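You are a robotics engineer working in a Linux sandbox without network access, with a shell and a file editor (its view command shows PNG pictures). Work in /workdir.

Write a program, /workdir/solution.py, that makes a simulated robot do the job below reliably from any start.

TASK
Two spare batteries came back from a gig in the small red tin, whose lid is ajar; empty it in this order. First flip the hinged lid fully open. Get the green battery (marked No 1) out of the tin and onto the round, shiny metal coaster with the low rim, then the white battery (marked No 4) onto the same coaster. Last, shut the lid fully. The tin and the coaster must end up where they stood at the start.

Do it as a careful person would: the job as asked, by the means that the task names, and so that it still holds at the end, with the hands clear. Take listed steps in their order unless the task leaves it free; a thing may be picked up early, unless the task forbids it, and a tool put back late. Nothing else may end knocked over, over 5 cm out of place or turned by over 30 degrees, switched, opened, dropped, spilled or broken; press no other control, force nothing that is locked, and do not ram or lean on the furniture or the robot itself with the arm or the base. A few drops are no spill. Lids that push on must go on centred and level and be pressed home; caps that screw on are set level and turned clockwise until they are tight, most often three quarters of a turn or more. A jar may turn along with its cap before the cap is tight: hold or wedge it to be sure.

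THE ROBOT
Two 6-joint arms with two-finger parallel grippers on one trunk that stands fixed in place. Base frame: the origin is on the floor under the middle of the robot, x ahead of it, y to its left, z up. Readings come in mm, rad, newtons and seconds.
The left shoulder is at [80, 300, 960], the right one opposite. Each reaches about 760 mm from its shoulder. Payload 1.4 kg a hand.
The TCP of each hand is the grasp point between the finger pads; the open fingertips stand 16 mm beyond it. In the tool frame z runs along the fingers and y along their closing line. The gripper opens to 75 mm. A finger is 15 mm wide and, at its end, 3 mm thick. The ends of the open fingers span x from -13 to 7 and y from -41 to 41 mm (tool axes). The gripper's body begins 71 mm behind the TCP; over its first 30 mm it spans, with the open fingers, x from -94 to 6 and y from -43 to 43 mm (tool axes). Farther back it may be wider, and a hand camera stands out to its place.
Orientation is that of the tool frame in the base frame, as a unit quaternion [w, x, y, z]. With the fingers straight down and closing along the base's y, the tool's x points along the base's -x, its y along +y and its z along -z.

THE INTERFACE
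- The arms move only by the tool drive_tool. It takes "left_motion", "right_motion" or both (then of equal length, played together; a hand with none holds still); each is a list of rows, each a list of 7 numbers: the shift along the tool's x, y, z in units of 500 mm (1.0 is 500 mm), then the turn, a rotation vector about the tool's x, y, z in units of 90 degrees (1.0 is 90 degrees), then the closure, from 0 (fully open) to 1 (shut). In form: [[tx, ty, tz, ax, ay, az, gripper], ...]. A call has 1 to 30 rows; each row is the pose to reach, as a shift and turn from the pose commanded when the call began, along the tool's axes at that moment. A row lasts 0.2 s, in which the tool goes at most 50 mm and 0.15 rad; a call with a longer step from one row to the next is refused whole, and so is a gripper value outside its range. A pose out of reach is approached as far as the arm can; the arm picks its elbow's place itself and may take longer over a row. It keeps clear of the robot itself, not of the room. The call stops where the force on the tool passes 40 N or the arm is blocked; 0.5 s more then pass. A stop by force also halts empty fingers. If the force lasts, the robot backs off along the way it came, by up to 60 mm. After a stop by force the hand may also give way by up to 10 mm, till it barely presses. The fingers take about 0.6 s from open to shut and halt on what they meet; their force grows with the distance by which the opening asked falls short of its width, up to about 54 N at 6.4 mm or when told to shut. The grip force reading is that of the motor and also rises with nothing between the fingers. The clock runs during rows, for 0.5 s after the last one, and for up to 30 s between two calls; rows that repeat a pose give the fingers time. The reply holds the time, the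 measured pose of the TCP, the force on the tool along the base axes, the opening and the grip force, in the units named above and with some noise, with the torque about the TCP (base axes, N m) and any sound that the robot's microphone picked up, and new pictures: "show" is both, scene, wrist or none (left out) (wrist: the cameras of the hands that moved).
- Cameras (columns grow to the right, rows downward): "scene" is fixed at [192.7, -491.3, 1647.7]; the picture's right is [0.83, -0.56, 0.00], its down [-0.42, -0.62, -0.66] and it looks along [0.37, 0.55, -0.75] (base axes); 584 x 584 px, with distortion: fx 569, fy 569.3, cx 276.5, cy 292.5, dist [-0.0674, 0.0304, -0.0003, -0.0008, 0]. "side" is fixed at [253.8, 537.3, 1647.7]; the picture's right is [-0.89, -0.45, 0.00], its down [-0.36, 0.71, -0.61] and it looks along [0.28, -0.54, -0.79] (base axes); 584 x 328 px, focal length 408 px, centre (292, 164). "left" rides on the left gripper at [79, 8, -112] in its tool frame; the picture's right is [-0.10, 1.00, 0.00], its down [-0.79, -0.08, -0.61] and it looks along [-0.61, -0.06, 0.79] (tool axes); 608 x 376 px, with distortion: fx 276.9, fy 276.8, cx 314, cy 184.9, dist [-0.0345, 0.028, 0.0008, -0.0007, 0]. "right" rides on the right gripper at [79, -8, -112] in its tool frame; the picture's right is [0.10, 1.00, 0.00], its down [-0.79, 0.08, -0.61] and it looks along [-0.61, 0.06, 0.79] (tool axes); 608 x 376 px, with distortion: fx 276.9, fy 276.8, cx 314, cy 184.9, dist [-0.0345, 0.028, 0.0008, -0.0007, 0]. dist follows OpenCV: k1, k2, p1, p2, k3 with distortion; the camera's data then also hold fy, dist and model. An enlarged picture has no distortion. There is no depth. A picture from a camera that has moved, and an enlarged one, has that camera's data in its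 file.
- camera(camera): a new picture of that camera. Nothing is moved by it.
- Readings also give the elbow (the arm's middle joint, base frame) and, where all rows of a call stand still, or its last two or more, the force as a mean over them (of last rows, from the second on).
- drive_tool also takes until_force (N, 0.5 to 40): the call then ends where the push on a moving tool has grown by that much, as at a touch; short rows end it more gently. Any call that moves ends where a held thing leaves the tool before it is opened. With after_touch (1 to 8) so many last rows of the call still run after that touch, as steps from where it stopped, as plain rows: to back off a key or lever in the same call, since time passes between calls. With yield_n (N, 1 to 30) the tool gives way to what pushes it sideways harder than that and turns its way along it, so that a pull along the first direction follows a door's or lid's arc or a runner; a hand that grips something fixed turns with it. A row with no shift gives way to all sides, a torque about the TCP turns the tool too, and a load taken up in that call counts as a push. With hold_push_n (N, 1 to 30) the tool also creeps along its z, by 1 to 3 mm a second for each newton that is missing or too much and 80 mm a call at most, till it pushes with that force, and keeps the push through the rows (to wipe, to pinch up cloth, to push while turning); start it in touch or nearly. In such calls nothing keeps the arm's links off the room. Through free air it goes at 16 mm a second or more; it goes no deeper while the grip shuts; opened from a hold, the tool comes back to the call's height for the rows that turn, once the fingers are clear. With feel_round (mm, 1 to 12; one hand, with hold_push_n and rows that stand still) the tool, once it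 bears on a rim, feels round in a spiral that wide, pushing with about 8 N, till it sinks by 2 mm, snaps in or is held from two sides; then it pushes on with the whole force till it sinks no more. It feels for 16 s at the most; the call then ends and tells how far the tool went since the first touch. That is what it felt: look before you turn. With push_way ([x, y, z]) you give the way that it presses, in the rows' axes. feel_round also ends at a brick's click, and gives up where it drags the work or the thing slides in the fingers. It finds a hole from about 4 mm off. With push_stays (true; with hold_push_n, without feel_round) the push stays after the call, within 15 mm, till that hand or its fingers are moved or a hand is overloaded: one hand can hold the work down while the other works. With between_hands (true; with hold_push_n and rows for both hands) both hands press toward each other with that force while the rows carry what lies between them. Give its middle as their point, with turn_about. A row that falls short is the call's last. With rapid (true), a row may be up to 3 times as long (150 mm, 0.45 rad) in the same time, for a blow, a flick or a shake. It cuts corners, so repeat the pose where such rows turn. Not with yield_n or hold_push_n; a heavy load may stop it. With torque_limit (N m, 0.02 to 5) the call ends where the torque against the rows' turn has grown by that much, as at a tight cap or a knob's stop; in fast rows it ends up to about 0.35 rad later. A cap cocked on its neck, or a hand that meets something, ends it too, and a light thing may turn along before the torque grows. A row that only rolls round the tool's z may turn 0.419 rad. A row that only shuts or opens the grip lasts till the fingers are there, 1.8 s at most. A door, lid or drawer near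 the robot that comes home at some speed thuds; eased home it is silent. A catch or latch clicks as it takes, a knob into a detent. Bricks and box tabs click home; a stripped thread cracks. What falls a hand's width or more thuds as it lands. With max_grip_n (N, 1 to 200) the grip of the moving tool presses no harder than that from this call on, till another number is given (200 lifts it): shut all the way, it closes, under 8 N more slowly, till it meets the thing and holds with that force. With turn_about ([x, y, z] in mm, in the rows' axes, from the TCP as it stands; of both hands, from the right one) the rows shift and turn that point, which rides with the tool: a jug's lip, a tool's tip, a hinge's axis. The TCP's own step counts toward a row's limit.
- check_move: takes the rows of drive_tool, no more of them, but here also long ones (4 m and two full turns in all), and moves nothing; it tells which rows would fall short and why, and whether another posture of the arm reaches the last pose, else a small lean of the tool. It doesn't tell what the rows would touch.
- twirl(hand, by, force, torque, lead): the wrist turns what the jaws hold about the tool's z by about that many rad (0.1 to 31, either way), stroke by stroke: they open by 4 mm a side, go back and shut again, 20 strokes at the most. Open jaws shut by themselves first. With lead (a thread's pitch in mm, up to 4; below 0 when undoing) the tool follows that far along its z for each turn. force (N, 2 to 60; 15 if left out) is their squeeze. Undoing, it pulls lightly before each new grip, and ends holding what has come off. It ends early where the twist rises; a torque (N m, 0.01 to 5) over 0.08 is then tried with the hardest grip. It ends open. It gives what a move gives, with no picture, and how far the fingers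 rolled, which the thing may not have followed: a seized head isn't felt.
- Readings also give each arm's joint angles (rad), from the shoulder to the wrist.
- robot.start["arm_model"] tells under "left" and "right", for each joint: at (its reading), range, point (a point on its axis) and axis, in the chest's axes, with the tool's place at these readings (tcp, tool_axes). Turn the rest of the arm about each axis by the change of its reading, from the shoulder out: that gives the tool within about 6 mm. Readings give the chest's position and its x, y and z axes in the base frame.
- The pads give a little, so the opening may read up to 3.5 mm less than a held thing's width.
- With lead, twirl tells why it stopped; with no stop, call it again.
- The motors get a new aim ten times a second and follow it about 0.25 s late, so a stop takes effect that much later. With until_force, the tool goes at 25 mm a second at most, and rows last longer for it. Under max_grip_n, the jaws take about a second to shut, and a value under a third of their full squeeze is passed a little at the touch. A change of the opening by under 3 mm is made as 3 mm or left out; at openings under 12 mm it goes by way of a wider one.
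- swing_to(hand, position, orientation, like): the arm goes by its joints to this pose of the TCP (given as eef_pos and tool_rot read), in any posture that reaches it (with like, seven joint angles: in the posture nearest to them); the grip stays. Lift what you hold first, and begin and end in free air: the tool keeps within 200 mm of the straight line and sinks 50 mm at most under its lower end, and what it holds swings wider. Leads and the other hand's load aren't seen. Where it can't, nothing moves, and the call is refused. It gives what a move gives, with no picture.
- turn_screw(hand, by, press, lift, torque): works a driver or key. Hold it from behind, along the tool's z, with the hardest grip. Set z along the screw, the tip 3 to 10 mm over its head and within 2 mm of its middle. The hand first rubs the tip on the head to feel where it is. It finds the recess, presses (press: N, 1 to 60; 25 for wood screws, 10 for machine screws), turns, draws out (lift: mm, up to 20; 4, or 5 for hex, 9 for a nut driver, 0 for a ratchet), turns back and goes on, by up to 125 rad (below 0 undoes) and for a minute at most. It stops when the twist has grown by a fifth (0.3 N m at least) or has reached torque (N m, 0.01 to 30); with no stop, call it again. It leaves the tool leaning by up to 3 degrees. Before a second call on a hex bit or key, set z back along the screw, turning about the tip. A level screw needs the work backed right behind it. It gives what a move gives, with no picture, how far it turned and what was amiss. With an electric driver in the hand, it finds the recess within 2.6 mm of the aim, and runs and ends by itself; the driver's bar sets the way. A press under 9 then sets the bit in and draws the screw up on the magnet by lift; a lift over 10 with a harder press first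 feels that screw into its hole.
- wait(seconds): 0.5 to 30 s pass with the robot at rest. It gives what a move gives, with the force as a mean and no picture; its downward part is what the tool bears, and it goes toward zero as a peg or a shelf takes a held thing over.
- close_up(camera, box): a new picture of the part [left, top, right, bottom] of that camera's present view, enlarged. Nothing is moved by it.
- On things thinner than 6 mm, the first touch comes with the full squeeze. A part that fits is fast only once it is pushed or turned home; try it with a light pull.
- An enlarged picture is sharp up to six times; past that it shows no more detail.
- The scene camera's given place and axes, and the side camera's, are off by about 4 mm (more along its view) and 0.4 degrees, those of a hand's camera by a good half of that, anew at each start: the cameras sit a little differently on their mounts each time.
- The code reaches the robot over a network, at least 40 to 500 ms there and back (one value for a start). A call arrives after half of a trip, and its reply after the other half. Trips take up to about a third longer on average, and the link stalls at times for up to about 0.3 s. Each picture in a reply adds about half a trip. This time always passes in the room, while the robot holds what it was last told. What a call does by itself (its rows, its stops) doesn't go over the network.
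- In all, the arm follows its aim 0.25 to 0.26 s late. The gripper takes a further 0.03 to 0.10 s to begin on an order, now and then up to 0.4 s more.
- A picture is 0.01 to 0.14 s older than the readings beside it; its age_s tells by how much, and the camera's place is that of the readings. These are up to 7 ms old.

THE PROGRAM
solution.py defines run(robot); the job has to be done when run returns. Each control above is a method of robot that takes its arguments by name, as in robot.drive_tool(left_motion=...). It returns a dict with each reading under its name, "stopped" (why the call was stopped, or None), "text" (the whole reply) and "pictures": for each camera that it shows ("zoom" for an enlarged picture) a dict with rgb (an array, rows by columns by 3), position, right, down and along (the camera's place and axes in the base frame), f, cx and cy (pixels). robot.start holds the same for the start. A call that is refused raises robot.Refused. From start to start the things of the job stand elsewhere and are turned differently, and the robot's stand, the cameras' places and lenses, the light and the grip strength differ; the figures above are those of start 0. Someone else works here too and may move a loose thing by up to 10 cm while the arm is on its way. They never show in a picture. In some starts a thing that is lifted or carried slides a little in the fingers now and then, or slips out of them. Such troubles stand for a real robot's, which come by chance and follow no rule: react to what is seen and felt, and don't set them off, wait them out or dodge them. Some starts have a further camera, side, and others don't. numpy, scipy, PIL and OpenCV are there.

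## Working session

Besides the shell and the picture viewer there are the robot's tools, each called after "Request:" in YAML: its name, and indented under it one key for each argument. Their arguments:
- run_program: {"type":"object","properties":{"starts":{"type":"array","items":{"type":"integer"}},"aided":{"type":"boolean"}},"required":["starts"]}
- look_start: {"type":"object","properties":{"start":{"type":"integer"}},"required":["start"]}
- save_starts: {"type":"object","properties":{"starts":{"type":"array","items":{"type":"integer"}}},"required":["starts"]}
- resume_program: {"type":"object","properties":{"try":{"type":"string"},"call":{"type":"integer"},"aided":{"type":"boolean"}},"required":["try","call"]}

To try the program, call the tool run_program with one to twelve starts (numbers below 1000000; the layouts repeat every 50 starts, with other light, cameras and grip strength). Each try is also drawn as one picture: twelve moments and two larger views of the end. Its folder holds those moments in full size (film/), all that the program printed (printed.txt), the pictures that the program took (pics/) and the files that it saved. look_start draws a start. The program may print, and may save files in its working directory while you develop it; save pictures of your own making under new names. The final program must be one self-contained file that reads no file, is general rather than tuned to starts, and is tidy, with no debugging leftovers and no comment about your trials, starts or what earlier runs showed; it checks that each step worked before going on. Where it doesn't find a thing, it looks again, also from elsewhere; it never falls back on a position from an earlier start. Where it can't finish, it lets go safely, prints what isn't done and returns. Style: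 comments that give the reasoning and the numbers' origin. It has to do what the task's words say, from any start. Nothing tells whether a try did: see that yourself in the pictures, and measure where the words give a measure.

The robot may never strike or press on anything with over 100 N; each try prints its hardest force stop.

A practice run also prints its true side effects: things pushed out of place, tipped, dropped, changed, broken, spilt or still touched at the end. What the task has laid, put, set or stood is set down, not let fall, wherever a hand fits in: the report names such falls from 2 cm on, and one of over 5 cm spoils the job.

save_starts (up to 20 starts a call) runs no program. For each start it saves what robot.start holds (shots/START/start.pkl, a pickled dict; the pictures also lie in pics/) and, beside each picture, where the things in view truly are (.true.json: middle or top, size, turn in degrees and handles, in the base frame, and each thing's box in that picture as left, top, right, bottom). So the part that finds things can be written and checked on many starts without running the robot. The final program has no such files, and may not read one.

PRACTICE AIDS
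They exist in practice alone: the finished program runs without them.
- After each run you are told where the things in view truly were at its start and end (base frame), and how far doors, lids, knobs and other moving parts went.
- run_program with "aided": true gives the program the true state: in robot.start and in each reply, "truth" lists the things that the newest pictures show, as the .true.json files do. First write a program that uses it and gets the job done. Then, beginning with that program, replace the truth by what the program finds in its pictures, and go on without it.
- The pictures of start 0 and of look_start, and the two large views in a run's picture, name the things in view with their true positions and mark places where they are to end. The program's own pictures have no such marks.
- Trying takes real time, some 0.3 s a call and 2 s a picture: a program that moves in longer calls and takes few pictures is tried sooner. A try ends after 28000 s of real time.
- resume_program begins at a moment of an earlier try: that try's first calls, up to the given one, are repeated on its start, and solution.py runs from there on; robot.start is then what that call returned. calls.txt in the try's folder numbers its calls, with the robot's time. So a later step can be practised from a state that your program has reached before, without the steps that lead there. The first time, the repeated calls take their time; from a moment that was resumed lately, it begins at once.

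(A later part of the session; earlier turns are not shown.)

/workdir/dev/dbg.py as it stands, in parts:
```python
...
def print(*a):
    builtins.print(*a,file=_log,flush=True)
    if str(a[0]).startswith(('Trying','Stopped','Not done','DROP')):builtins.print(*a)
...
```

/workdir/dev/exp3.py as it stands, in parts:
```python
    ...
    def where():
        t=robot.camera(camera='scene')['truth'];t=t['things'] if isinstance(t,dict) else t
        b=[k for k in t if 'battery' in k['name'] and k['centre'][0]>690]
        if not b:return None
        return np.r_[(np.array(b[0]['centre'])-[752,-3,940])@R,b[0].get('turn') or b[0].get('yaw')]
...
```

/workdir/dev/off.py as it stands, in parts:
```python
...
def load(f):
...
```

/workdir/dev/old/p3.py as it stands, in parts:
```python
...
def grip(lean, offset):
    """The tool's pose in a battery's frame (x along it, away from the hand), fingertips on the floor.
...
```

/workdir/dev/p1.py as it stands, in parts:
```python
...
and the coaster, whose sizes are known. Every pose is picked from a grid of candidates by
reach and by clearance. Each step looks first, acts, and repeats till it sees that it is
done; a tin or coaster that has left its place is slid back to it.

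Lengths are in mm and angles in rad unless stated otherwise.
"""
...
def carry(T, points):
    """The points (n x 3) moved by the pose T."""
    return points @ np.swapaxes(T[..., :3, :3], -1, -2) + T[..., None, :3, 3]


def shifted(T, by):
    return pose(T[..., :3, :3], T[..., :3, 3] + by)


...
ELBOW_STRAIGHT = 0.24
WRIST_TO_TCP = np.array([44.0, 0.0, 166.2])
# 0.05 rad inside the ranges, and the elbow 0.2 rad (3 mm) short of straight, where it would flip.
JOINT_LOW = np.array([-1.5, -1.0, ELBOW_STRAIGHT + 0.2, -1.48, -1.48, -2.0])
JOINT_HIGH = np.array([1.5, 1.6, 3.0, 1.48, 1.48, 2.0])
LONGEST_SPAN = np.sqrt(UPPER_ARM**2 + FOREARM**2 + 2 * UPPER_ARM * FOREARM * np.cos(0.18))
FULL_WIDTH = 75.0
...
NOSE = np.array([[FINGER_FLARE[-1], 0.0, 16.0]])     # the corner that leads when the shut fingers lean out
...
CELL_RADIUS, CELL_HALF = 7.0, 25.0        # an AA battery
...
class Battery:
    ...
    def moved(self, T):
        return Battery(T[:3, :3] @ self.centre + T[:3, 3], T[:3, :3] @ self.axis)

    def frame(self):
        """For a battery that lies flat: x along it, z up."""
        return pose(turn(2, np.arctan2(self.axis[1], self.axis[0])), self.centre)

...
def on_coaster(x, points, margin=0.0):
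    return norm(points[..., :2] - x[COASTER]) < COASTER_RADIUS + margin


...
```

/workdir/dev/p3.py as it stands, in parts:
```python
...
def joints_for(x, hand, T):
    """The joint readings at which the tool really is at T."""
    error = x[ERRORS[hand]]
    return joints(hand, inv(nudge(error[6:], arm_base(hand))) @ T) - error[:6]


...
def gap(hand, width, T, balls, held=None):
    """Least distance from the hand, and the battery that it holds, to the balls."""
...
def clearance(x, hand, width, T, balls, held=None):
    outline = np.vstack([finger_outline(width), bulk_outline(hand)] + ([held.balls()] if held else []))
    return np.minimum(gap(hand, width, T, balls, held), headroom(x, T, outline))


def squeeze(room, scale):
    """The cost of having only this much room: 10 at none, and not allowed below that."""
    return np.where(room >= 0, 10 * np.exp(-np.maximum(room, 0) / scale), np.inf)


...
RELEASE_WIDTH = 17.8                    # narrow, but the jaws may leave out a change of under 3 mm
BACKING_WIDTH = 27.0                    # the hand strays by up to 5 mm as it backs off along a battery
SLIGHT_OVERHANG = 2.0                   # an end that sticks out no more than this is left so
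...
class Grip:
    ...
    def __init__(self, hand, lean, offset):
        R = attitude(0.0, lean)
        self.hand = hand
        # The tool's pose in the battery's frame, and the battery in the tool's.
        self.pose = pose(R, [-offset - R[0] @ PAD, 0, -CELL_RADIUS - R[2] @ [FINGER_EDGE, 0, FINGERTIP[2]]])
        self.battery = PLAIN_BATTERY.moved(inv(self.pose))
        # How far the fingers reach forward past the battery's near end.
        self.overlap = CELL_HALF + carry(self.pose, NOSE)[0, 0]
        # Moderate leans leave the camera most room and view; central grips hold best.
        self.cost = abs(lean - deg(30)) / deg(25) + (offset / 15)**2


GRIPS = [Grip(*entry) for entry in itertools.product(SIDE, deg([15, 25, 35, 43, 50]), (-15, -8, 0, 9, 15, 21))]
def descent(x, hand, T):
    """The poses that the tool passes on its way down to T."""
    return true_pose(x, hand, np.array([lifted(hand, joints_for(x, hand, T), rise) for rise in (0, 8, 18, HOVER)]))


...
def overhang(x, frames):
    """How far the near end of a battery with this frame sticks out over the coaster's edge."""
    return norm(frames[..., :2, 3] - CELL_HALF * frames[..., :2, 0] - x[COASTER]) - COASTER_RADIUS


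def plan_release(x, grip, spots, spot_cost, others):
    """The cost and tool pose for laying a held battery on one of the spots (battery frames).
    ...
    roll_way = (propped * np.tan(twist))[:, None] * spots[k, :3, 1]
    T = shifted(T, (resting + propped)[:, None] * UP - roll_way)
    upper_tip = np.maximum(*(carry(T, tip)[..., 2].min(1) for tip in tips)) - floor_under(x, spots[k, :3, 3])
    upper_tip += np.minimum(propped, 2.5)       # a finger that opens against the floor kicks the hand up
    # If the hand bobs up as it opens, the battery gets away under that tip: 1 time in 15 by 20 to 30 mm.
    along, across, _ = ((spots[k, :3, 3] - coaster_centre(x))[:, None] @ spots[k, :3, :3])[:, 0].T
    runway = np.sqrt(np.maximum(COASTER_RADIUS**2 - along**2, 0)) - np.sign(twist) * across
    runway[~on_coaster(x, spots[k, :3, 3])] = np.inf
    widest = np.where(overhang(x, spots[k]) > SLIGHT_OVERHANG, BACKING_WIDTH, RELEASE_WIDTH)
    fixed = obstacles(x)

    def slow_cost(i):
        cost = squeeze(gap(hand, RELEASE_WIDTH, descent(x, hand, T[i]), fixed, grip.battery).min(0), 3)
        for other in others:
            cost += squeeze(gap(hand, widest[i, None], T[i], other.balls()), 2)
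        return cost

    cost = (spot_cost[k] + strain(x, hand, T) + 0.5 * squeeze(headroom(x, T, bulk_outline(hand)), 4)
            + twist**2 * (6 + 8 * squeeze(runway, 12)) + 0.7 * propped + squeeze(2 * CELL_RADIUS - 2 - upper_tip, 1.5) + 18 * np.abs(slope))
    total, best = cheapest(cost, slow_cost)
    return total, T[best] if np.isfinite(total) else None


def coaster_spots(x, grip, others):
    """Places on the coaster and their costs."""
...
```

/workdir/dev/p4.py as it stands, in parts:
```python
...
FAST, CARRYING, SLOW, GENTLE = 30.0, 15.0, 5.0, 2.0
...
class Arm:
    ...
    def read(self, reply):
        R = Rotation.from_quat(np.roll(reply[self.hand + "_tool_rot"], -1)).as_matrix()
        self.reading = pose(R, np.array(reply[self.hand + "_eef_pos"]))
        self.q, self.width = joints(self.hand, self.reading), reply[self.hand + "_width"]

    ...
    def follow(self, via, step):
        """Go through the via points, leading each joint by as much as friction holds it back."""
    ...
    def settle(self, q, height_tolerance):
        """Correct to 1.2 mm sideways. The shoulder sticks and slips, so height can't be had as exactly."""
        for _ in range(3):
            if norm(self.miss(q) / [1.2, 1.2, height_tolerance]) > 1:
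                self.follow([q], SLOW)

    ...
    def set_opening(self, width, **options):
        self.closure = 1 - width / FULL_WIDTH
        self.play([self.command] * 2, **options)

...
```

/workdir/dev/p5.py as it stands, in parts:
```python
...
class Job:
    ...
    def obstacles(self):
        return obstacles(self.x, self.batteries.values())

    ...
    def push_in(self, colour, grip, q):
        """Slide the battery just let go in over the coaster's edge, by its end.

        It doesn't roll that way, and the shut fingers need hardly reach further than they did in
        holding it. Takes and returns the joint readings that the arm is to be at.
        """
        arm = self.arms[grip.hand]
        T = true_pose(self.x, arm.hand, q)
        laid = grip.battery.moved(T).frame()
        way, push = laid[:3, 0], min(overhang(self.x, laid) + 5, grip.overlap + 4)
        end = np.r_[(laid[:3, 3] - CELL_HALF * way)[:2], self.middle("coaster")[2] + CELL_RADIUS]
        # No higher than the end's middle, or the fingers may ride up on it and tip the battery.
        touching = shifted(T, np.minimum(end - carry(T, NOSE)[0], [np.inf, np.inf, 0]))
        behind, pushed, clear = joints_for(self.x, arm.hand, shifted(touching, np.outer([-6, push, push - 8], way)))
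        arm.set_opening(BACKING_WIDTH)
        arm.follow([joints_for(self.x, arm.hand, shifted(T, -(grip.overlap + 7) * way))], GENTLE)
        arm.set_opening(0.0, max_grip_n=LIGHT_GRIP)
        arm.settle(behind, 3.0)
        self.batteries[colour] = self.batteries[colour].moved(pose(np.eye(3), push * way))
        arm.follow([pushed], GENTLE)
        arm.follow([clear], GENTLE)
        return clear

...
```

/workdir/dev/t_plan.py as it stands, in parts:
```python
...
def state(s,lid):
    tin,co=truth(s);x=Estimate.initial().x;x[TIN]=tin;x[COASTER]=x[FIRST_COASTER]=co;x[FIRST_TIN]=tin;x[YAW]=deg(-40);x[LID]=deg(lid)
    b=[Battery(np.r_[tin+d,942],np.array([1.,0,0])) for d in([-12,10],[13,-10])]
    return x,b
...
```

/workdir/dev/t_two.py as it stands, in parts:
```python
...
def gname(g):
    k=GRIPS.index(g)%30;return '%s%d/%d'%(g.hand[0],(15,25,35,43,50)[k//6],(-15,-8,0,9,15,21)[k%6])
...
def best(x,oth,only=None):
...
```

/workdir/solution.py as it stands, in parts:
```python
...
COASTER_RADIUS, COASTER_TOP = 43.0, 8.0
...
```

```bash
cd /workdir/dev && cat t_pair.py && cat dbg.py && cat mk.sh && ls ../runs | tail -12; cat ../runs/079_start802/printed.txt | cut -c1-600 | tail -20
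```

```text
import sys
a=sys.argv[1:];sys.argv=sys.argv[:1];exec(open('t_two.py').read())
for s in map(int,a):
    x,_=state(s,114);t=time.time();nb,o=best(x,[]);print(s,o,'||',nb and best(x,[nb])[1],'%.1fs'%(time.time()-t),flush=True)

# ---------------- development only
import pickle,time,traceback,builtins
_log=open('log.txt','w')
def print(*a):
    builtins.print(*a,file=_log,flush=True)
    if str(a[0]).startswith(('Trying','Stopped','Not done','DROP')):builtins.print(*a)
np.set_printoptions(suppress=True,linewidth=200,precision=1)
_n=[0];_G={}
def _draw(view,x,name,extra=(),outl=True):
    im=np.clip(view.rgb,0,255).astype(np.uint8)[...,::-1].copy();im[view.free==0]//=2
    for o in(tin_outline,coaster_outline)*outl:
        px,_=o(view,x)
        for u,v in px(x):cv2.circle(im,(int(u*8),int(v*8)),6,(0,255,0),-1,cv2.LINE_AA,3)
    for u,v in extra:cv2.circle(im,(int(u*8),int(v*8)),12,(255,0,255),-1,cv2.LINE_AA,3)
    _n[0]+=1;cv2.imwrite(f'd{_n[0]:02d}_{name}.jpg',im)
def _save(job,view,tag,**kw):
    raw=dict(view.raw);raw['rgb']=cv2.imencode('.png',np.ascontiguousarray(raw['rgb']))[1]
    d=dict(camera=view.camera,raw=raw,free=cv2.imencode('.png',view.free)[1],x=job.estimate.x,P=job.estimate.P,lids=job.lid_guesses,tag=tag,
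           batteries={k:(b.centre,b.axis) for k,b in job.batteries.items()},truth=_G.get('truth'),**kw)
    if view.camera in SIDE:a=job.arms[view.camera];d.update(q=a.q,mount=a.mount,width=a.width,held=a.held and (a.held.centre,a.held.axis))
    pickle.dump(d,open(f'v{_n[0]:02d}.pkl','wb'))
_vi=View.__init__
def _vinit(self,camera,picture,place):_vi(self,camera,picture,place);self.raw=picture
View.__init__=_vinit
_fit=Job.fit
def _f(self,thing,view,prior,any_yaw=False):
    _G['job']=self
    t=time.time();r=_fit(self,thing,view,prior,any_yaw);x=r[0].x
    _draw(view,x,thing+'_'+view.camera);_save(self,view,thing,prior=(prior.x,prior.P),any_yaw=any_yaw,fitted=(x,r[0].P))
    print(f'  [{_n[0]}] fit {thing} {view.camera} q {r[1]:.2f} s {r[2]:.1f} tin {x[TIN]} yaw {np.degrees(x[YAW])%360-360:.1f} lid {np.degrees(x[LID]):.1f} co {x[COASTER]} desk {x[DESK]:.1f} {time.time()-t:.1f}s')
    return r
Job.fit=_f
_fb=find_battery
def find_battery(view,x,colour,around,radius,last=None):
    t=time.time();b,s=_fb(view,x,colour,around,radius,last)
    if b:
        _draw(view,x,'b_'+colour,view.project(x,b.centre+np.array([-25,17.5,25])[:,None]*b.axis),False);_save(_G['job'],view,'battery',colour=colour,around=around,radius=radius,found=(b.centre,b.axis,s))
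        tr=[np.array(k['centre']) for k in (_G.get('truth') or []) if 'battery' in k['name'] and 'centre' in k]
        tr=min(tr,key=lambda c:norm(c-b.centre)) if tr else None
        print(f'  [{_n[0]}] {colour} {s:.2f} {place_of(x,b.centre)} {b.centre} yaw {np.degrees(np.arctan2(b.axis[1],b.axis[0])):.0f} true {tr} {time.time()-t:.1f}s')
    return b,s
_fo=Arm.follow
def _follow(self,via,step):
    try:_fo(self,via,step)
    finally:print(f'    {self.hand} to {forward(self.hand,via[-1])[:3,3]} miss {self.miss(via[-1])} w {self.width} t {self.t} F {self.F}')
Arm.follow=_follow
_so=Arm.set_opening
def _seto(self,width,**o):
    _so(self,width,**o);print(f'    open {width} -> {self.width} t {self.t}')
    if _G.get('film') and self.raised and true_pose(_G['job'].x,self.hand,self.q)[2,3]<975:
        j=_G['job'];p=true_pose(j.x,self.hand,self.q)[:3,3]
        for c in [self.hand]+j.fixed_cameras[:1]:
            v=j.close_up(c,p,60);_draw(v,j.x,'grip_'+c,(),False);_save(j,v,'grip')
            print(f'  [{_n[0]}] TRUE',[k['centre'] for k in (_G.get('truth') or []) if 'battery' in k['name'] or 'coaster' in k['name']])
Arm.set_opening=_seto
_rd=Arm.read
def _read(self,reply):
    _rd(self,reply);self.t=reply['t'];self.F=reply[self.hand+'_force']
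    odd=[l for l in reply['text'].split('\n') if l.strip() and not l.startswith(('t:','left_','right_','chest')) and 'joints allow' not in l]
    if odd and reply is not self.robot.start:print('TEXT',' | '.join(odd)[:300])
Arm.read=_read
def _gname(g):
    k=GRIPS.index(g)%30;return '%s %d/%d'%(g.hand,(15,25,35,43,50)[k//6],(-15,-8,0,9,15,21)[k%6])
_pc=plan_carry
def plan_carry(x,b,o):
    t=time.time();r=_pc(x,b,o);print(f'PLAN {_gname(r[0])} -> {_gname(r[1])} {time.time()-t:.1f}s' if r[0] else 'NO PLAN');return r
_pk=Job.pick
def _pick(self,colour,g,tk):
    c,T,w=plan_pick(self.x,g,self.batteries[colour],self.others(colour));print(f'PICK {colour} cost {c:.1f} w {w} at {T[:3,3]}');return _pk(self,colour,g,tk)
Job.pick=_pick
_ly=Job.lay
def _lay(self,aside=False):
    colour,g,tk=self.load;o=self.others(colour)
    c,T=plan_release(self.x,g,*(coaster_spots(self.x,g,o) if g is tk and not aside else relay_spots(self.x,tk,o)),o)
    if T is not None:
        B=T@inv(g.pose);print(f'LAY {colour} cost {c:.1f} at {B[:3,3]} yaw {np.degrees(np.arctan2(B[1,0],B[0,0])):.0f} twist {np.degrees(np.arcsin(B[2,1])):.0f} slope {np.degrees(np.arcsin(-B[2,0])):.0f}')
    return _ly(self,aside)
Job.lay=_lay
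class _Proxy:
    def __init__(s,r):s._r=r;s.start=r.start;s.Refused=r.Refused
    def __getattr__(s,k):
        f=getattr(s._r,k)
        def g(**kw):
            r=f(**kw)
            if r.get('truth'):_G['truth']=r['truth']['things'] if isinstance(r['truth'],dict) else r['truth']
            return r
        return g
_run=run
def run(robot):
    _run(_Proxy(robot))
_ps=plan_shove
def plan_shove(x,hand,thing,b):
    c,p,an=_ps(x,hand,thing,b)
    tr=[k['centre'] for k in (_G.get('truth') or []) if 'battery' in k['name'] or 'coaster' in k['name']]
    print(f'SHOVE {thing} {hand} cost {c:.1f} back {way_back(x,thing)[:2]} yaw {np.degrees(x[YAW]):.0f} push {(p[2]-p[1])[:2,3]}',f'turn {np.degrees(an):.0f} of {np.degrees(turn_back(x,thing)):.0f}',tr if np.isfinite(c) else '');return c,p,an
#!/bin/bash
cd /workdir/dev; cat p1.py p2.py p3.py p4.py p5.py "$@" > ../solution.py; python3 -m py_compile ../solution.py && echo built; rm -rf ../__pycache__
075_start752
076_start752
077_start712
078_start801
078_start802
078_start812
078_start835
078_start846
078_start848
078_start852
078_start885
079_start802
start 570.0 [712.6, -29.4, 955.9] [0.274, 1.412, 0.0, 0.063, 0.576, 1.25, 0.834] 27.3 [17.1, 4.4, 4.4] [([746.0, -1.0, 948.0], 107.0), ([761.0, -2.0, 937.0], 49.0)]
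[0.275 1.238 0.42  0.394 0.319 0.835]
wait 572.0 [712.5, -29.5, 955.9] [0.274, 1.412, 0.0, 0.063, 0.578, 1.25, 0.834] 27.3 [17.1, 3.7, 4.2] [([746.0, -1.0, 948.0], 107.0), ([761.0, -2.0, 937.0], 49.0)]
wait 574.1 [712.4, -29.5, 955.9] [0.274, 1.412, 0.0, 0.063, 0.578, 1.25, 0.834] 27.3 [15.8, 4.3, 4.6] [([746.0, -1.0, 948.0], 107.0), ([761.0, -2.0, 937.0], 49.0)]
swing 576.0 [710.4, -31.1, 957.5] [0.274, 1.405, 0.0, 0.063, 0.599, 1.251, 0.831] 27.3 [12.2, 4.1, 1.3] [([746.0, -1.0, 948.0], 107.0), ([761.0, -2.0, 937.0], 49.0)]
t: 576.0
left_eef_pos: [429.1, 298.6, 1060.6]
left_tool_rot: [0.216, 0.004, 0.976, 0.003]
left_force: [0.3, -0.6, 0.9]
left_torque: [0.01, -0.04, -0.06]
left_width: 74.9
left_finger_force: 0.1
left_joint angles: [0.007, 0.182, 0.0, 1.318, 1.208, 1.576, -0.002]
left_elbow: [127.9, 299.9, 1220.1]
righ
```

```bash
cd /workdir/runs/078_start802 && grep -n "LAY white" log.txt | tail -3; n=$(grep -n "LAY white" log.txt | tail -1 | cut -d: -f1); sed -n "$n,+32p" log.txt | cut -c1-220; cat /workdir/dev/peek3.py; python3 - <<'E'
import pickle
s=pickle.load(open('/workdir/shots/0/start.pkl','rb'))
print(s['arm_model']['right'] if isinstance(s['arm_model'],dict) else s['arm_model'])
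E
```

```text
193:LAY white cost 3.2 at [586.2   0.2 943.3] yaw 0 twist 0 slope -0
228:LAY white cost 26.9 at [735.3 -29.1 951.5] yaw -1 twist 50 slope -3
LAY white cost 26.9 at [735.3 -29.1 951.5] yaw -1 twist 50 slope -3
    right to [712.5 -32.8 978.3] miss [-2.5  1.1  3.5] w 12.9 t 525.8 F [-2.8, -0.6, 0.5]
  [86] fit coaster right q 0.91 s 2.4 tin [616.7 102.3] yaw -39.7 lid 115.2 co [756.7  -1.4] desk 936.0 0.1s
    right to [712.4 -32.6 983.1] miss [-1.4 -0.4  5.3] w 12.9 t 528.7 F [0.0, 0.2, -0.7]
    right to [712.4 -32.6 983.1] miss [-1.2 -0.3  4.8] w 12.9 t 530.6 F [1.4, 0.6, -0.7]
    right to [712.4 -32.6 983.1] miss [-1.6  0.4  4.7] w 12.9 t 532.3 F [-0.2, -0.8, -1.7]
  [87] fit coaster right q 0.95 s 0.9 tin [616.7 102.2] yaw -39.7 lid 115.2 co [756.7  -1.4] desk 935.9 0.0s
    right to [712.2 -31.7 983.8] miss [-1.1  0.3  2.1] w 12.9 t 534.9 F [-0.9, -0.5, -0.8]
    open 0.0 -> 13.3 t 537.5
    right to [712.5 -31.7 950.1] miss [-3.9 -2.1 -3.7] w 13.3 t 542.1 F [4.5, 1.3, 3.0]
ROLL down (-25,-24,1|93) (-16,-0,0|107) z 953.8 e 0.42 t 542.1
    open 17.8 -> 17.1 t 559.7
ROLL free (-22,-25,0|91) (-14,1,0|108) z 953.9 t 559.7
    open 27.0 -> 27.3 t 564.0
ROLL open 27.0 (-22,-25,0|91) (-14,1,0|108) z 955.5
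    right to [692.2 -31.6 954. ] miss [-20.6  -2.3  -2. ] w 27.3 t 570.0 F [16.5, 3.7, 4.2]
ROLL move (-22,-20,0|90) (-15,1,0|107) z 956.0 e 0.42
    open 0.0 -> 13.6 t 572.8
ROLL open 0.0 (-19,-28,0|91) (-15,1,0|107) z 952.5
    right to [693.3 -29.9 952.8] miss [-16.1  -1.6   0.3] w 13.6 t 576.5 F [15.8, 3.4, 4.5]
ROLL move (-19,-27,0|90) (-15,1,0|107) z 952.5 e 0.42
    right to [693.3 -29.9 952.8] miss [-14.9  -1.8   0.1] w 13.6 t 580.1 F [16.0, 4.7, 4.5]
ROLL move (-20,-27,0|90) (-15,1,0|107) z 952.7 e 0.43
    right to [693.3 -29.9 952.8] miss [-15.   -2.1   0.1] w 13.6 t 583.7 F [16.3, 4.6, 5.7]
ROLL move (-20,-27,0|90) (-15,1,0|107) z 952.7 e 0.42
    right to [714.  -30.3 952.5] miss [-5.1  1.3  0.3] w 13.6 t 588.6 F [-3.0, -0.9, 0.5]
ROLL move (-11,-28,1|89) (-16,1,0|107) z 952.2 e 0.42
    right to [707.2 -29.9 952.8] miss [-6.3 -1.   0.6] w 13.6 t 592.6 F [15.8, 4.0, 5.7]
ROLL move (-16,-29,1|89) (-16,1,0|107) z 952.2 e 0.42
    right to [706.9 -30.  982.6] miss [-1.5 -0.7 26.7] w 13.6 t 596.3 F [12.3, 3.6, 0.8]
    right to [ 650.   -30.7 1040.4] miss [-6.2 -1.3 27.8] w 74.5 t 600.3 F [12.8, 4.4, 3.9]
  [88] fit coaster right q 0.97 s 1.4 tin [616.6 102.2] yaw -39.7 lid 115.2 co [756.7   0. ] desk 936.0 0.1s
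  [89] green 0.86 coaster [742.5   0.9 951. ] yaw 18 true [746.  -1. 948.] 0.3s

def run(robot):
    np.set_printoptions(suppress=True,linewidth=250,precision=3)
    arm=Arm(robot,'right')
    def show(r,tag):
        t=robot.camera(camera='scene').get('truth') or [];t=t['things'] if isinstance(t,dict) else t
        print(tag,r['t'],r['right_eef_pos'],r['right_joint angles'],r['right_width'],r['right_force'],[(k['centre'],k.get('yaw')) for k in t if ('battery' in k['name'] or 'coaster' in k['name'])])
    show(robot.start,'start')
    q=arm.q.copy();print(q)
    for k in range(2):show(robot.wait(seconds=0.5),'wait')
    q=lifted('right',q,25.);T=forward('right',q+np.array([0,-0.1,0.2,-0.1,0,0]))
    like=[q[0],q[1]-0.1,0,q[2]+0.2,q[3]-0.1,q[4]+np.pi/2,q[5]]
    quaternion = np.roll(Rotation.from_matrix(T[:3, :3]).as_quat(), 1)
    try:
        r=robot.swing_to(hand='right',position=T[:3,3].tolist(),orientation=quaternion.tolist(),like=like);show(r,'swing');print(r['text'][:300])
    except robot.Refused as e:print('refused',e)
{'at': [0.00175, 0.46548, 0.0, 1.62944, 1.04545, 1.56259, -0.00559], 'range': [[-2.58309, 3.01942], [-1.53589, 2.05949], [0.0, 0.0], [0.03491, 3.05433], [-1.53589, 1.53589], [0.03491, 3.10669], [-2.05949, 2.05949]], 'point': [[60.0, -300.0, -40.9], [80.0, -299.9, 0.0], [80.0, -299.9, 0.0], [198.5, -299.7, 235.9], [440.6, -299.3, 165.2], [480.2, -299.2, 91.3], [440.8, -299.0, 55.9]], 'axis': [[0.0, 0.0, 1.0], [-0.0018, 1.0, 0.0], [0.0, 0.0, 0.0], [-0.0018, 1.0, 0.0], [-0.0018, 1.0, 0.0], [-1.0, -0.0018, -0.0012], [0.0012, 0.0081, -1.0]], 'slides': [False, False, False, False, False, False, False], 'tcp': [396.9, -298.3, -75.1], 'tool_axes': [[-1.0, -0.0074, -0.0012], [-0.0075, 0.9999, 0.0081], [0.0012, 0.0081, -1.0]]}
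```

```bash
cd /workdir/dev && mkdir -p old/v10 && cp p?.py old/v10/ && python3 t_pair.py 1 2 12 35 46 48 2>&1 | cut -c1-260 && python3 - <<'E'
import re
p=open('p1.py').read()
p=p.replace("""# 0.05 rad inside the ranges, and the elbow 0.2 rad (3 mm) short of straight, where it would flip.
JOINT_LOW = np.array([-1.5, -1.0, ELBOW_STRAIGHT + 0.2, -1.48, -1.48, -2.0])""","""# 0.05 rad inside the ranges, and the elbow 0.25 rad (4 mm) short of straight, where a push would flip it.
JOINT_LOW = np.array([-1.5, -1.0, ELBOW_STRAIGHT + 0.25, -1.48, -1.48, -2.0])""")
p=p.replace("np.cos(0.18))","np.cos(0.23))")
p=p.replace("""reach and by clearance. Each step looks first, acts, and repeats till it sees that it is
done; a tin or coaster that has left its place is slid back to it.
""","""reach and by clearance. Each step looks first, acts, and repeats till it sees that it is
done; a tin or coaster that has left its place is slid back to it, and a battery that has
got out of reach is drawn nearer.
""")
open('p1.py','w').write(p)
p=open('p3.py').read()
p=p.replace("""            + twist**2 * (6 + 8 * squeeze(runway, 12)) + 0.7 * propped + squeeze(2 * CELL_RADIUS - 2 - upper_tip, 1.5) + 18 * np.abs(slope))""","""            + twist**2 * (6 + 8 * squeeze(runway, 12)) + 0.7 * propped
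            + squeeze(2 * CELL_RADIUS - 2 - upper_tip, 1.5) + 18 * np.abs(slope))""")
open('p3.py','w').write(p)
p=open('p5.py').read()
p=p.replace("""        arm.set_opening(BACKING_WIDTH)
        arm.follow([joints_for(self.x, arm.hand, shifted(T, -(grip.overlap + 7) * way))], GENTLE)
""","""        arm.set_opening(BACKING_WIDTH)
        # The battery may lie up to 9 mm nearer than planned, and the shutting fingers must not brush it.
        arm.follow([joints_for(self.x, arm.hand, shifted(T, -(grip.overlap + 12) * way))], GENTLE)
""")
p=p.replace("""        arm.settle(behind, 3.0)
        self.batteries""","""        arm.settle(behind, 3.0)
        self.batteries""")
open('p5.py','w').write(p)
E
./mk.sh; echo; python3 t_pair.py 1 2 12 35 46 48 2>&1 | cut -c1-260
```

```text
1 r50/21 c17.2 (-29,3) R35 a32 t-40 f0.0 e0.61 push gap 99 e0.55 || r50/21 c17.0 (-17,28) R67 a24 t-45 f0.0 e0.65 push gap 14 e0.66 3.5s
2 r50/21 c18.0 (-29,3) R35 a32 t-40 f0.0 e0.55 push gap 99 e0.47 || r50/21 c17.4 (-17,28) R67 a32 t-45 f0.0 e0.76 push gap 9 e0.76 3.6s
12 r50/21 c16.6 (-29,3) R35 a32 t-40 f0.0 e0.70 push gap 99 e0.64 || r50/21 c16.2 (-17,28) R67 a24 t-40 f0.0 e0.59 push gap 14 e0.61 3.1s
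35 r50/21 c19.2 (-29,3) R35 a32 t-40 f0.0 e0.49 push gap 99 e0.42 || r50/21 c17.5 (-17,28) R67 a32 t-45 f0.0 e0.73 push gap 9 e0.73 3.6s
46 r50/21 c17.1 (-29,3) R35 a32 t-40 f0.0 e0.62 push gap 99 e0.55 || r50/21 c16.9 (-17,28) R67 a24 t-45 f0.0 e0.66 push gap 14 e0.66 3.1s
48 r50/21 c21.2 (-32,3) R31 a32 t-40 f0.4 e0.56 push gap 99 e0.45 || r50/21 c18.7 (-17,28) R67 a32 t-45 f0.0 e0.56 push gap 9 e0.56 3.5s
built

1 r50/21 c17.8 (-29,3) R35 a32 t-40 f0.0 e0.61 push gap 99 e0.55 || r50/21 c17.5 (-17,28) R67 a24 t-45 f0.0 e0.65 push gap 14 e0.66 3.5s
2 r50/21 c19.0 (-29,3) R35 a32 t-40 f0.0 e0.55 push gap 99 e0.47 || r50/21 c17.6 (-17,28) R67 a32 t-45 f0.0 e0.76 push gap 9 e0.76 4.0s
12 r50/21 c16.9 (-29,3) R35 a32 t-40 f0.0 e0.70 push gap 99 e0.64 || r50/21 c16.8 (-17,28) R67 a24 t-45 f0.0 e0.73 push gap 14 e0.73 4.2s
35 r50/21 c20.0 (-32,3) R31 a32 t-40 f0.4 e0.73 push gap 99 e0.66 || r50/21 c17.6 (-17,28) R67 a32 t-45 f0.0 e0.73 push gap 9 e0.73 4.2s
46 r50/21 c17.7 (-29,3) R35 a32 t-40 f0.0 e0.62 push gap 99 e0.55 || r50/21 c17.4 (-17,28) R67 a24 t-45 f0.0 e0.66 push gap 14 e0.66 3.8s
48 r50/21 c22.0 (-32,3) R31 a32 t-45 f0.4 e0.73 push gap 99 e0.66 || r50/21 c19.4 (-17,27) R67 a32 t-45 f0.7 e0.72 push gap 9 e0.72 4.3s
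```

```bash
cd /workdir/dev && cat t_two.py | cut -c1-250; cat t_carry.py | head -30 | cut -c1-250
```

```text
__name__='x';exec(open('t_plan.py').read())
def gname(g):
    k=GRIPS.index(g)%30;return '%s%d/%d'%(g.hand[0],(15,25,35,43,50)[k//6],(-15,-8,0,9,15,21)[k%6])
def push_gap(x,g,T,oth):
    laid=g.battery.moved(T).frame();way,push=laid[:3,0],min(overhang(x,laid)+5,g.overlap+4)
    end=np.r_[(laid[:3,3]-CELL_HALF*way)[:2],x[DESK]+15]
    touching=shifted(T,np.minimum(end-carry(T,NOSE)[0],[np.inf,np.inf,0]))
    P=shifted(touching,np.outer([-6,push],way))
    return (min(gap(g.hand,0,P,o.balls()).min() for o in oth) if oth else 99),joints_for(x,g.hand,P[1])[2]
def best(x,oth,only=None):
    out=[]
    for g in GRIPS:
        if g.overlap>30 and only is not None:continue
        S,C=coaster_spots(x,g,oth) if only is None else spots_for(x,g,only,oth)
        c,T=plan_release(x,g,S,C,oth);out.append((c+g.cost,g,T))
    c,g,T=min(out,key=lambda o:o[0])
    if T is None:return None,'NONE'
    nb=g.battery.moved(T);B=T@inv(g.pose);tw=np.arcsin(B[2,1])
    fall=nb.centre[2]-floor_under(x,nb.centre)-7;nb.centre[2]-=fall;nb.axis=unit(nb.axis*[1,1,0])
    side=unit(np.cross(UP,nb.axis));nb.centre+=fall*np.tan(tw)*side
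    d=nb.centre-coaster_centre(x);ask=np.degrees(np.arctan2(nb.axis[1],nb.axis[0])-bearing(g.hand,x[COASTER]))
    sg=-np.sign(tw) or 1;room=np.sqrt(43**2-(d@nb.axis)**2)+sg*d@side
    s=f'{gname(g)} c{c:.1f} ({d@nb.axis:.0f},{sg*d@side:.0f}) R{room:.0f} a{ask:.0f} t{np.degrees(tw):.0f} f{fall:.1f} e{joints_for(x,g.hand,T)[2]:.2f}'
    oh=overhang(x,nb.frame())
    if oh>2:
        s+=' push gap %.0f e%.2f'%push_gap(x,g,T,oth);nb.centre+=min(oh+5,g.overlap+4)*0.9*nb.axis
    return nb,s
def spots_for(x,grip,ac,others):
    # across counts toward the lower finger's side, i.e. with the sign of askew
    askew,along,across=grid(deg(np.arange(-48,49,8)),[0,-6,-12,-17,-20,-23,-26,-29,-32,-35],np.array(ac,float))
    across=across*np.where(askew<0,-1,1)
    R=turn(2,bearing(grip.hand,x[COASTER])+askew);middle=coaster_centre(x)+(COASTER_TOP+CELL_RADIUS)*UP
    spots=pose(R,middle+along[:,None]*R[:,:,0]+across[:,None]*R[:,:,1])
    cost=np.minimum(0.25*squeeze(1-overhang(x,spots),4),grip.overlap**2/60)
    cost+=squeeze(COASTER_RADIUS-6-np.hypot(along,across),2.5)
    if others:
        lane=np.outer(np.linspace(4-CELL_HALF,CELL_HALF+10,15),[1,0,0])
        apart=others[0].distance(carry(spots,lane)).min(1)-CELL_RADIUS
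        cost+=(across/18)**2+squeeze(apart-3,3)
    return spots[np.isfinite(cost)],cost[np.isfinite(cost)]
if __name__=='x' and len(sys.argv)>1:
  for s in map(int,sys.argv[1:]):
    x,_=state(s,114);print(s,x[COASTER].round())
    for ac in (-12,-4,2,8,16,20,24,27):
        nb,o=best(x,[],[ac]);print('  ',ac,o,'||',nb and best(x,[nb],np.arange(-16,29,2))[1],flush=True)
__name__='x';exec(open('t_plan.py').read())
def gname(g):
    k=GRIPS.index(g)%30;return g.hand[0],(15,25,35,43,50)[k//6],(-15,-8,0,9,15,21)[k%6]
def describe(x,b,oth,depth=0):
    t=time.time()
    g,tk=plan_carry(x,b,oth)
    if not g:return 'NONE',None
    pc,T,w=plan_pick(x,g,b,oth)
    rc,U=plan_release(x,g,*(coaster_spots(x,g,oth) if g is tk else relay_spots(x,tk,oth)),oth)
    if U is None:return 'NOREL',None
    nb=g.battery.moved(U);B=U@inv(g.pose)
    fall=nb.centre[2]-floor_under(x,nb.centre)-7;nb.centre[2]-=fall;nb.axis=unit(nb.axis*[1,1,0])
    nb.centre+=fall*np.tan(np.arcsin(B[2,1]))*unit(np.cross(UP,nb.axis))
    if not on_coaster(x,nb.centre) and depth<2:
        o2,nb2=describe(x,nb,oth,depth+1);return f'{"%s%d/%d"%gname(g)} p{pc:.0f} →'+o2,nb2
    o=f'{"%s%d/%d"%gname(g)} p{pc:.0f} r{rc:.1f} tw {np.degrees(np.arcsin(B[2,1])):.0f} sl {np.degrees(np.arcsin(-B[2,0])):.0f} fall {fall:.1f} R {norm(nb.centre[:2]-x[COASTER]):.0f}'
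    so=norm((nb.centre-25*nb.axis)[:2]-x[COASTER])-43
    if so>2:nb.centre+=min(so+5,g.overlap)*nb.axis;o+=f'>{norm(nb.centre[:2]-x[COASTER]):.0f}'
    return o+f' {time.time()-t:.1f}s',nb
if __name__=='x':
  for s in map(int,sys.argv[1:]) if sys.argv[1:] else range(50):
    x,(g,w)=state(s,114)
    o,ng=describe(x,g,[w]);o2=describe(x,w,[ng])[0] if ng else ''
    print(s,x[COASTER].round().astype(int),'|',o,'||',o2,flush=True)
```

```bash
cd /workdir/dev && cat > t_back.py <<'E'
import sys
a=sys.argv[1:];sys.argv=sys.argv[:1];exec(open('t_two.py').read())
def one(x,oth):
    out=[]
    for g in GRIPS:
        c,T=plan_release(x,g,*coaster_spots(x,g,oth),oth);out.append((c+g.cost,g,T))
    c,g,T=min(out,key=lambda o:o[0])
    nb,s=best(x,oth)
    laid=g.battery.moved(T).frame()
    if overhang(x,laid)<=2:return nb,'-'
    B=shifted(T,-(g.overlap+12)*laid[:3,0])
    return nb,'%s ov %.0f gap %.0f'%(gname(g),g.overlap,gap(g.hand,27,B,obstacles(x)))
for s in map(int,a):
    x,_=state(s,114);nb,o=one(x,[]);print(s,o,'||',one(x,[nb])[1],flush=True)
E
python3 t_back.py 0 1 2 3 7 10 12 21 23 26 35 44 46 48 49 11 13 18 25
```

```text
0 r50/21 ov 13 gap 97 || r50/21 ov 13 gap 57
1 r50/21 ov 13 gap 101 || r50/21 ov 13 gap 58
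2 r50/21 ov 13 gap 70 || r50/21 ov 13 gap 53
3 r50/21 ov 13 gap 50 || r50/21 ov 13 gap 21
7 r50/21 ov 13 gap 107 || r50/21 ov 13 gap 72
10 r50/21 ov 13 gap 104 || r50/21 ov 13 gap 57
12 r50/21 ov 13 gap 72 || r50/21 ov 13 gap 44
21 r50/21 ov 13 gap 83 || r50/21 ov 13 gap 54
23 r50/21 ov 13 gap 80 || r50/21 ov 13 gap 52
26 r50/21 ov 13 gap 94 || r50/21 ov 13 gap 56
35 r50/21 ov 13 gap 75 || r50/21 ov 13 gap 52
44 r50/21 ov 13 gap 120 || r50/21 ov 13 gap 72
46 r50/21 ov 13 gap 74 || r50/21 ov 13 gap 44
48 r50/21 ov 13 gap 57 || r50/21 ov 13 gap 45
49 r50/21 ov 13 gap 51 || r50/21 ov 13 gap 23
11 - || -
13 l50/21 ov 13 gap 8 || l50/21 ov 13 gap 2
18 - || -
25 - || -
```

```bash
cd /workdir/dev && python3 - <<'E'
p=open('p3.py').read()
p=p.replace("""        self.overlap = CELL_HALF + carry(self.pose, NOSE)[0, 0]
""","""        self.overlap = CELL_HALF + carry(self.pose, NOSE)[0, 0]
        # How far they back off to shut behind that end, which may lie up to 9 mm nearer than planned.
        self.backing = self.overlap + 12
""")
p=p.replace("""    widest = np.where(overhang(x, spots[k]) > SLIGHT_OVERHANG, BACKING_WIDTH, RELEASE_WIDTH)
    fixed = obstacles(x)

    def slow_cost(i):
        cost = squeeze(gap(hand, RELEASE_WIDTH, descent(x, hand, T[i]), fixed, grip.battery).min(0), 3)
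        for other in others:
""","""    pushed = on_coaster(x, spots[k, :3, 3]) & (overhang(x, spots[k]) > SLIGHT_OVERHANG)
    widest = np.where(pushed, BACKING_WIDTH, RELEASE_WIDTH)
    backed = shifted(T, -grip.backing * pushed[:, None] * spots[k, :3, 0])
    fixed = obstacles(x)

    def slow_cost(i):
        coming = gap(hand, RELEASE_WIDTH, descent(x, hand, T[i]), fixed, grip.battery).min(0)
        cost = squeeze(np.minimum(coming, gap(hand, widest[i, None], backed[i], fixed)), 3)
        for other in others:
""")
open('p3.py','w').write(p)
p=open('p5.py').read()
p=p.replace("""        # The battery may lie up to 9 mm nearer than planned, and the shutting fingers must not brush it.
        arm.follow([joints_for(self.x, arm.hand, shifted(T, -(grip.overlap + 12) * way))], GENTLE)
""","""        arm.follow([joints_for(self.x, arm.hand, shifted(T, -grip.backing * way))], GENTLE)
""")
open('p5.py','w').write(p)
E
sed -n '/^def plan_release/,/^def coaster_spots/p' p3.py; ./mk.sh; python3 t_back.py 13 11 3 49 1; head -12 t_plan.py | cut -c1-200
```

```text
def plan_release(x, grip, spots, spot_cost, others):
    """The cost and tool pose for laying a held battery on one of the spots (battery frames).

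    Upright, the hand's camera meets the desk before the arm is at full stretch. Twisting the
    hand about the battery adds up to 70 mm of reach, but then the lower fingertip props the
    battery up, and let go it rolls till the upper fingertip stops it. Beyond about 25 degrees
    that one is too high, unless the fingers stay outside the coaster's edge and can go lower.
    """
    twists = deg([0, 12, 20, 26, 31, 35, 40, 45, 50])
    k, twist, slope = grid(np.arange(len(spots)), np.r_[twists, -twists[1:]], deg([0, -3, -6]))
    hand, T = grip.hand, spots[k] @ pose(turn(1, slope) @ turn(0, twist), np.zeros(3)) @ grip.pose
    keep = np.isfinite(strain(x, hand, T))
    T, k, twist, slope = T[keep], k[keep], twist[keep], slope[keep]
    # The ends of the fingers; the coaster's edge may be 2.5 mm nearer to them than it seems.
    ends = finger_slices(RELEASE_WIDTH)[:, -1]
    tips = np.linspace(ends[:, :2], ends[:, 2:], 6, axis=1).reshape(2, -1, 3)
    resting = -headroom(x, T, grip.battery.balls())
    propped = np.maximum(-headroom(x, T, with_radius(tips.reshape(-1, 3), 0.0), 2.5) - resting, 0)
    roll_way = (propped * np.tan(twist))[:, None] * spots[k, :3, 1]
    T = shifted(T, (resting + propped)[:, None] * UP - roll_way)
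    upper_tip = np.maximum(*(carry(T, tip)[..., 2].min(1) for tip in tips)) - floor_under(x, spots[k, :3, 3])
    upper_tip += np.minimum(propped, 2.5)       # a finger that opens against the floor kicks the hand up
    # If the hand bobs up as it opens, the battery gets away under that tip: 1 time in 15 by 20 to 30 mm.
    along, across, _ = ((spots[k, :3, 3] - coaster_centre(x))[:, None] @ spots[k, :3, :3])[:, 0].T
    runway = np.sqrt(np.maximum(COASTER_RADIUS**2 - along**2, 0)) - np.sign(twist) * across
    runway[~on_coaster(x, spots[k, :3, 3])] = np.inf
    pushed = on_coaster(x, spots[k, :3, 3]) & (overhang(x, spots[k]) > SLIGHT_OVERHANG)
    widest = np.where(pushed, BACKING_WIDTH, RELEASE_WIDTH)
    backed = shifted(T, -grip.backing * pushed[:, None] * spots[k, :3, 0])
    fixed = obstacles(x)

    def slow_cost(i):
        coming = gap(hand, RELEASE_WIDTH, descent(x, hand, T[i]), fixed, grip.battery).min(0)
        cost = squeeze(np.minimum(coming, gap(hand, widest[i, None], backed[i], fixed)), 3)
        for other in others:
            cost += squeeze(gap(hand, widest[i, None], T[i], other.balls()), 2)
        return cost

    cost = (spot_cost[k] + strain(x, hand, T) + 0.5 * squeeze(headroom(x, T, bulk_outline(hand)), 4)
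            + twist**2 * (6 + 8 * squeeze(runway, 12)) + 0.7 * propped
            + squeeze(2 * CELL_RADIUS - 2 - upper_tip, 1.5) + 18 * np.abs(slope))
    total, best = cheapest(cost, slow_cost)
    return total, T[best] if np.isfinite(total) else None


def coaster_spots(x, grip, others):
built
13 - || -
11 - || -
3 r50/21 ov 13 gap 50 || r50/21 ov 13 gap 21
49 r50/21 ov 13 gap 51 || r50/21 ov 13 gap 23
1 r50/21 ov 13 gap 101 || r50/21 ov 13 gap 58
import pickle,json,glob,time,sys
for f in('p1','p2','p3'):exec(open(f+'.py').read())
np.set_printoptions(suppress=True,linewidth=200,precision=1)
def truth(s):
    th=[t for f in glob.glob(f'../shots/{s}/pics/*.true.json') for t in json.load(open(f))['things']]
    return np.array([t for t in th if 'tin lid' in t['name']][0]['pivot'][:2])-[20.6,24.5],np.array([t for t in th if 'coaster' in t['name']][0]['centre'][:2])
def state(s,lid):
    tin,co=truth(s);x=Estimate.initial().x;x[TIN]=tin;x[COASTER]=x[FIRST_COASTER]=co;x[FIRST_TIN]=tin;x[YAW]=deg(-40);x[LID]=deg(lid)
    b=[Battery(np.r_[tin+d,942],np.array([1.,0,0])) for d in([-12,10],[13,-10])]
    return x,b
def att(h,T):
    z=T[:3,2];hd=np.arctan2(z[1],z[0]);ln=np.arccos(-z[2]);S=attitude(hd,ln).T@T[:3,:3]
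```

```bash
cd /workdir/dev && python3 - <<'E'
p=open('p3.py').read()
p=p.replace("""    runway = np.sqrt(np.maximum(COASTER_RADIUS**2 - along**2, 0)) - np.sign(twist) * across
    runway[~on_coaster(x, spots[k, :3, 3])] = np.inf
    pushed = on_coaster(x, spots[k, :3, 3]) & (overhang(x, spots[k]) > SLIGHT_OVERHANG)
""","""    raised = on_coaster(x, spots[k, :3, 3])
    runway = np.where(raised, np.sqrt(np.maximum(COASTER_RADIUS**2 - along**2, 0)) - np.sign(twist) * across, np.inf)
    pushed = raised & (overhang(x, spots[k]) > SLIGHT_OVERHANG)
""")
open('p3.py','w').write(p)
E
./mk.sh; awk 'length>120{print FILENAME": "FNR}' ../solution.py; python3 -m pyflakes ../solution.py 2>&1 | head; python3 t_back.py 13 1
```

```text
built
python3.13: No module named pyflakes
13 - || -
1 r50/21 ov 13 gap 101 || r50/21 ov 13 gap 58
```

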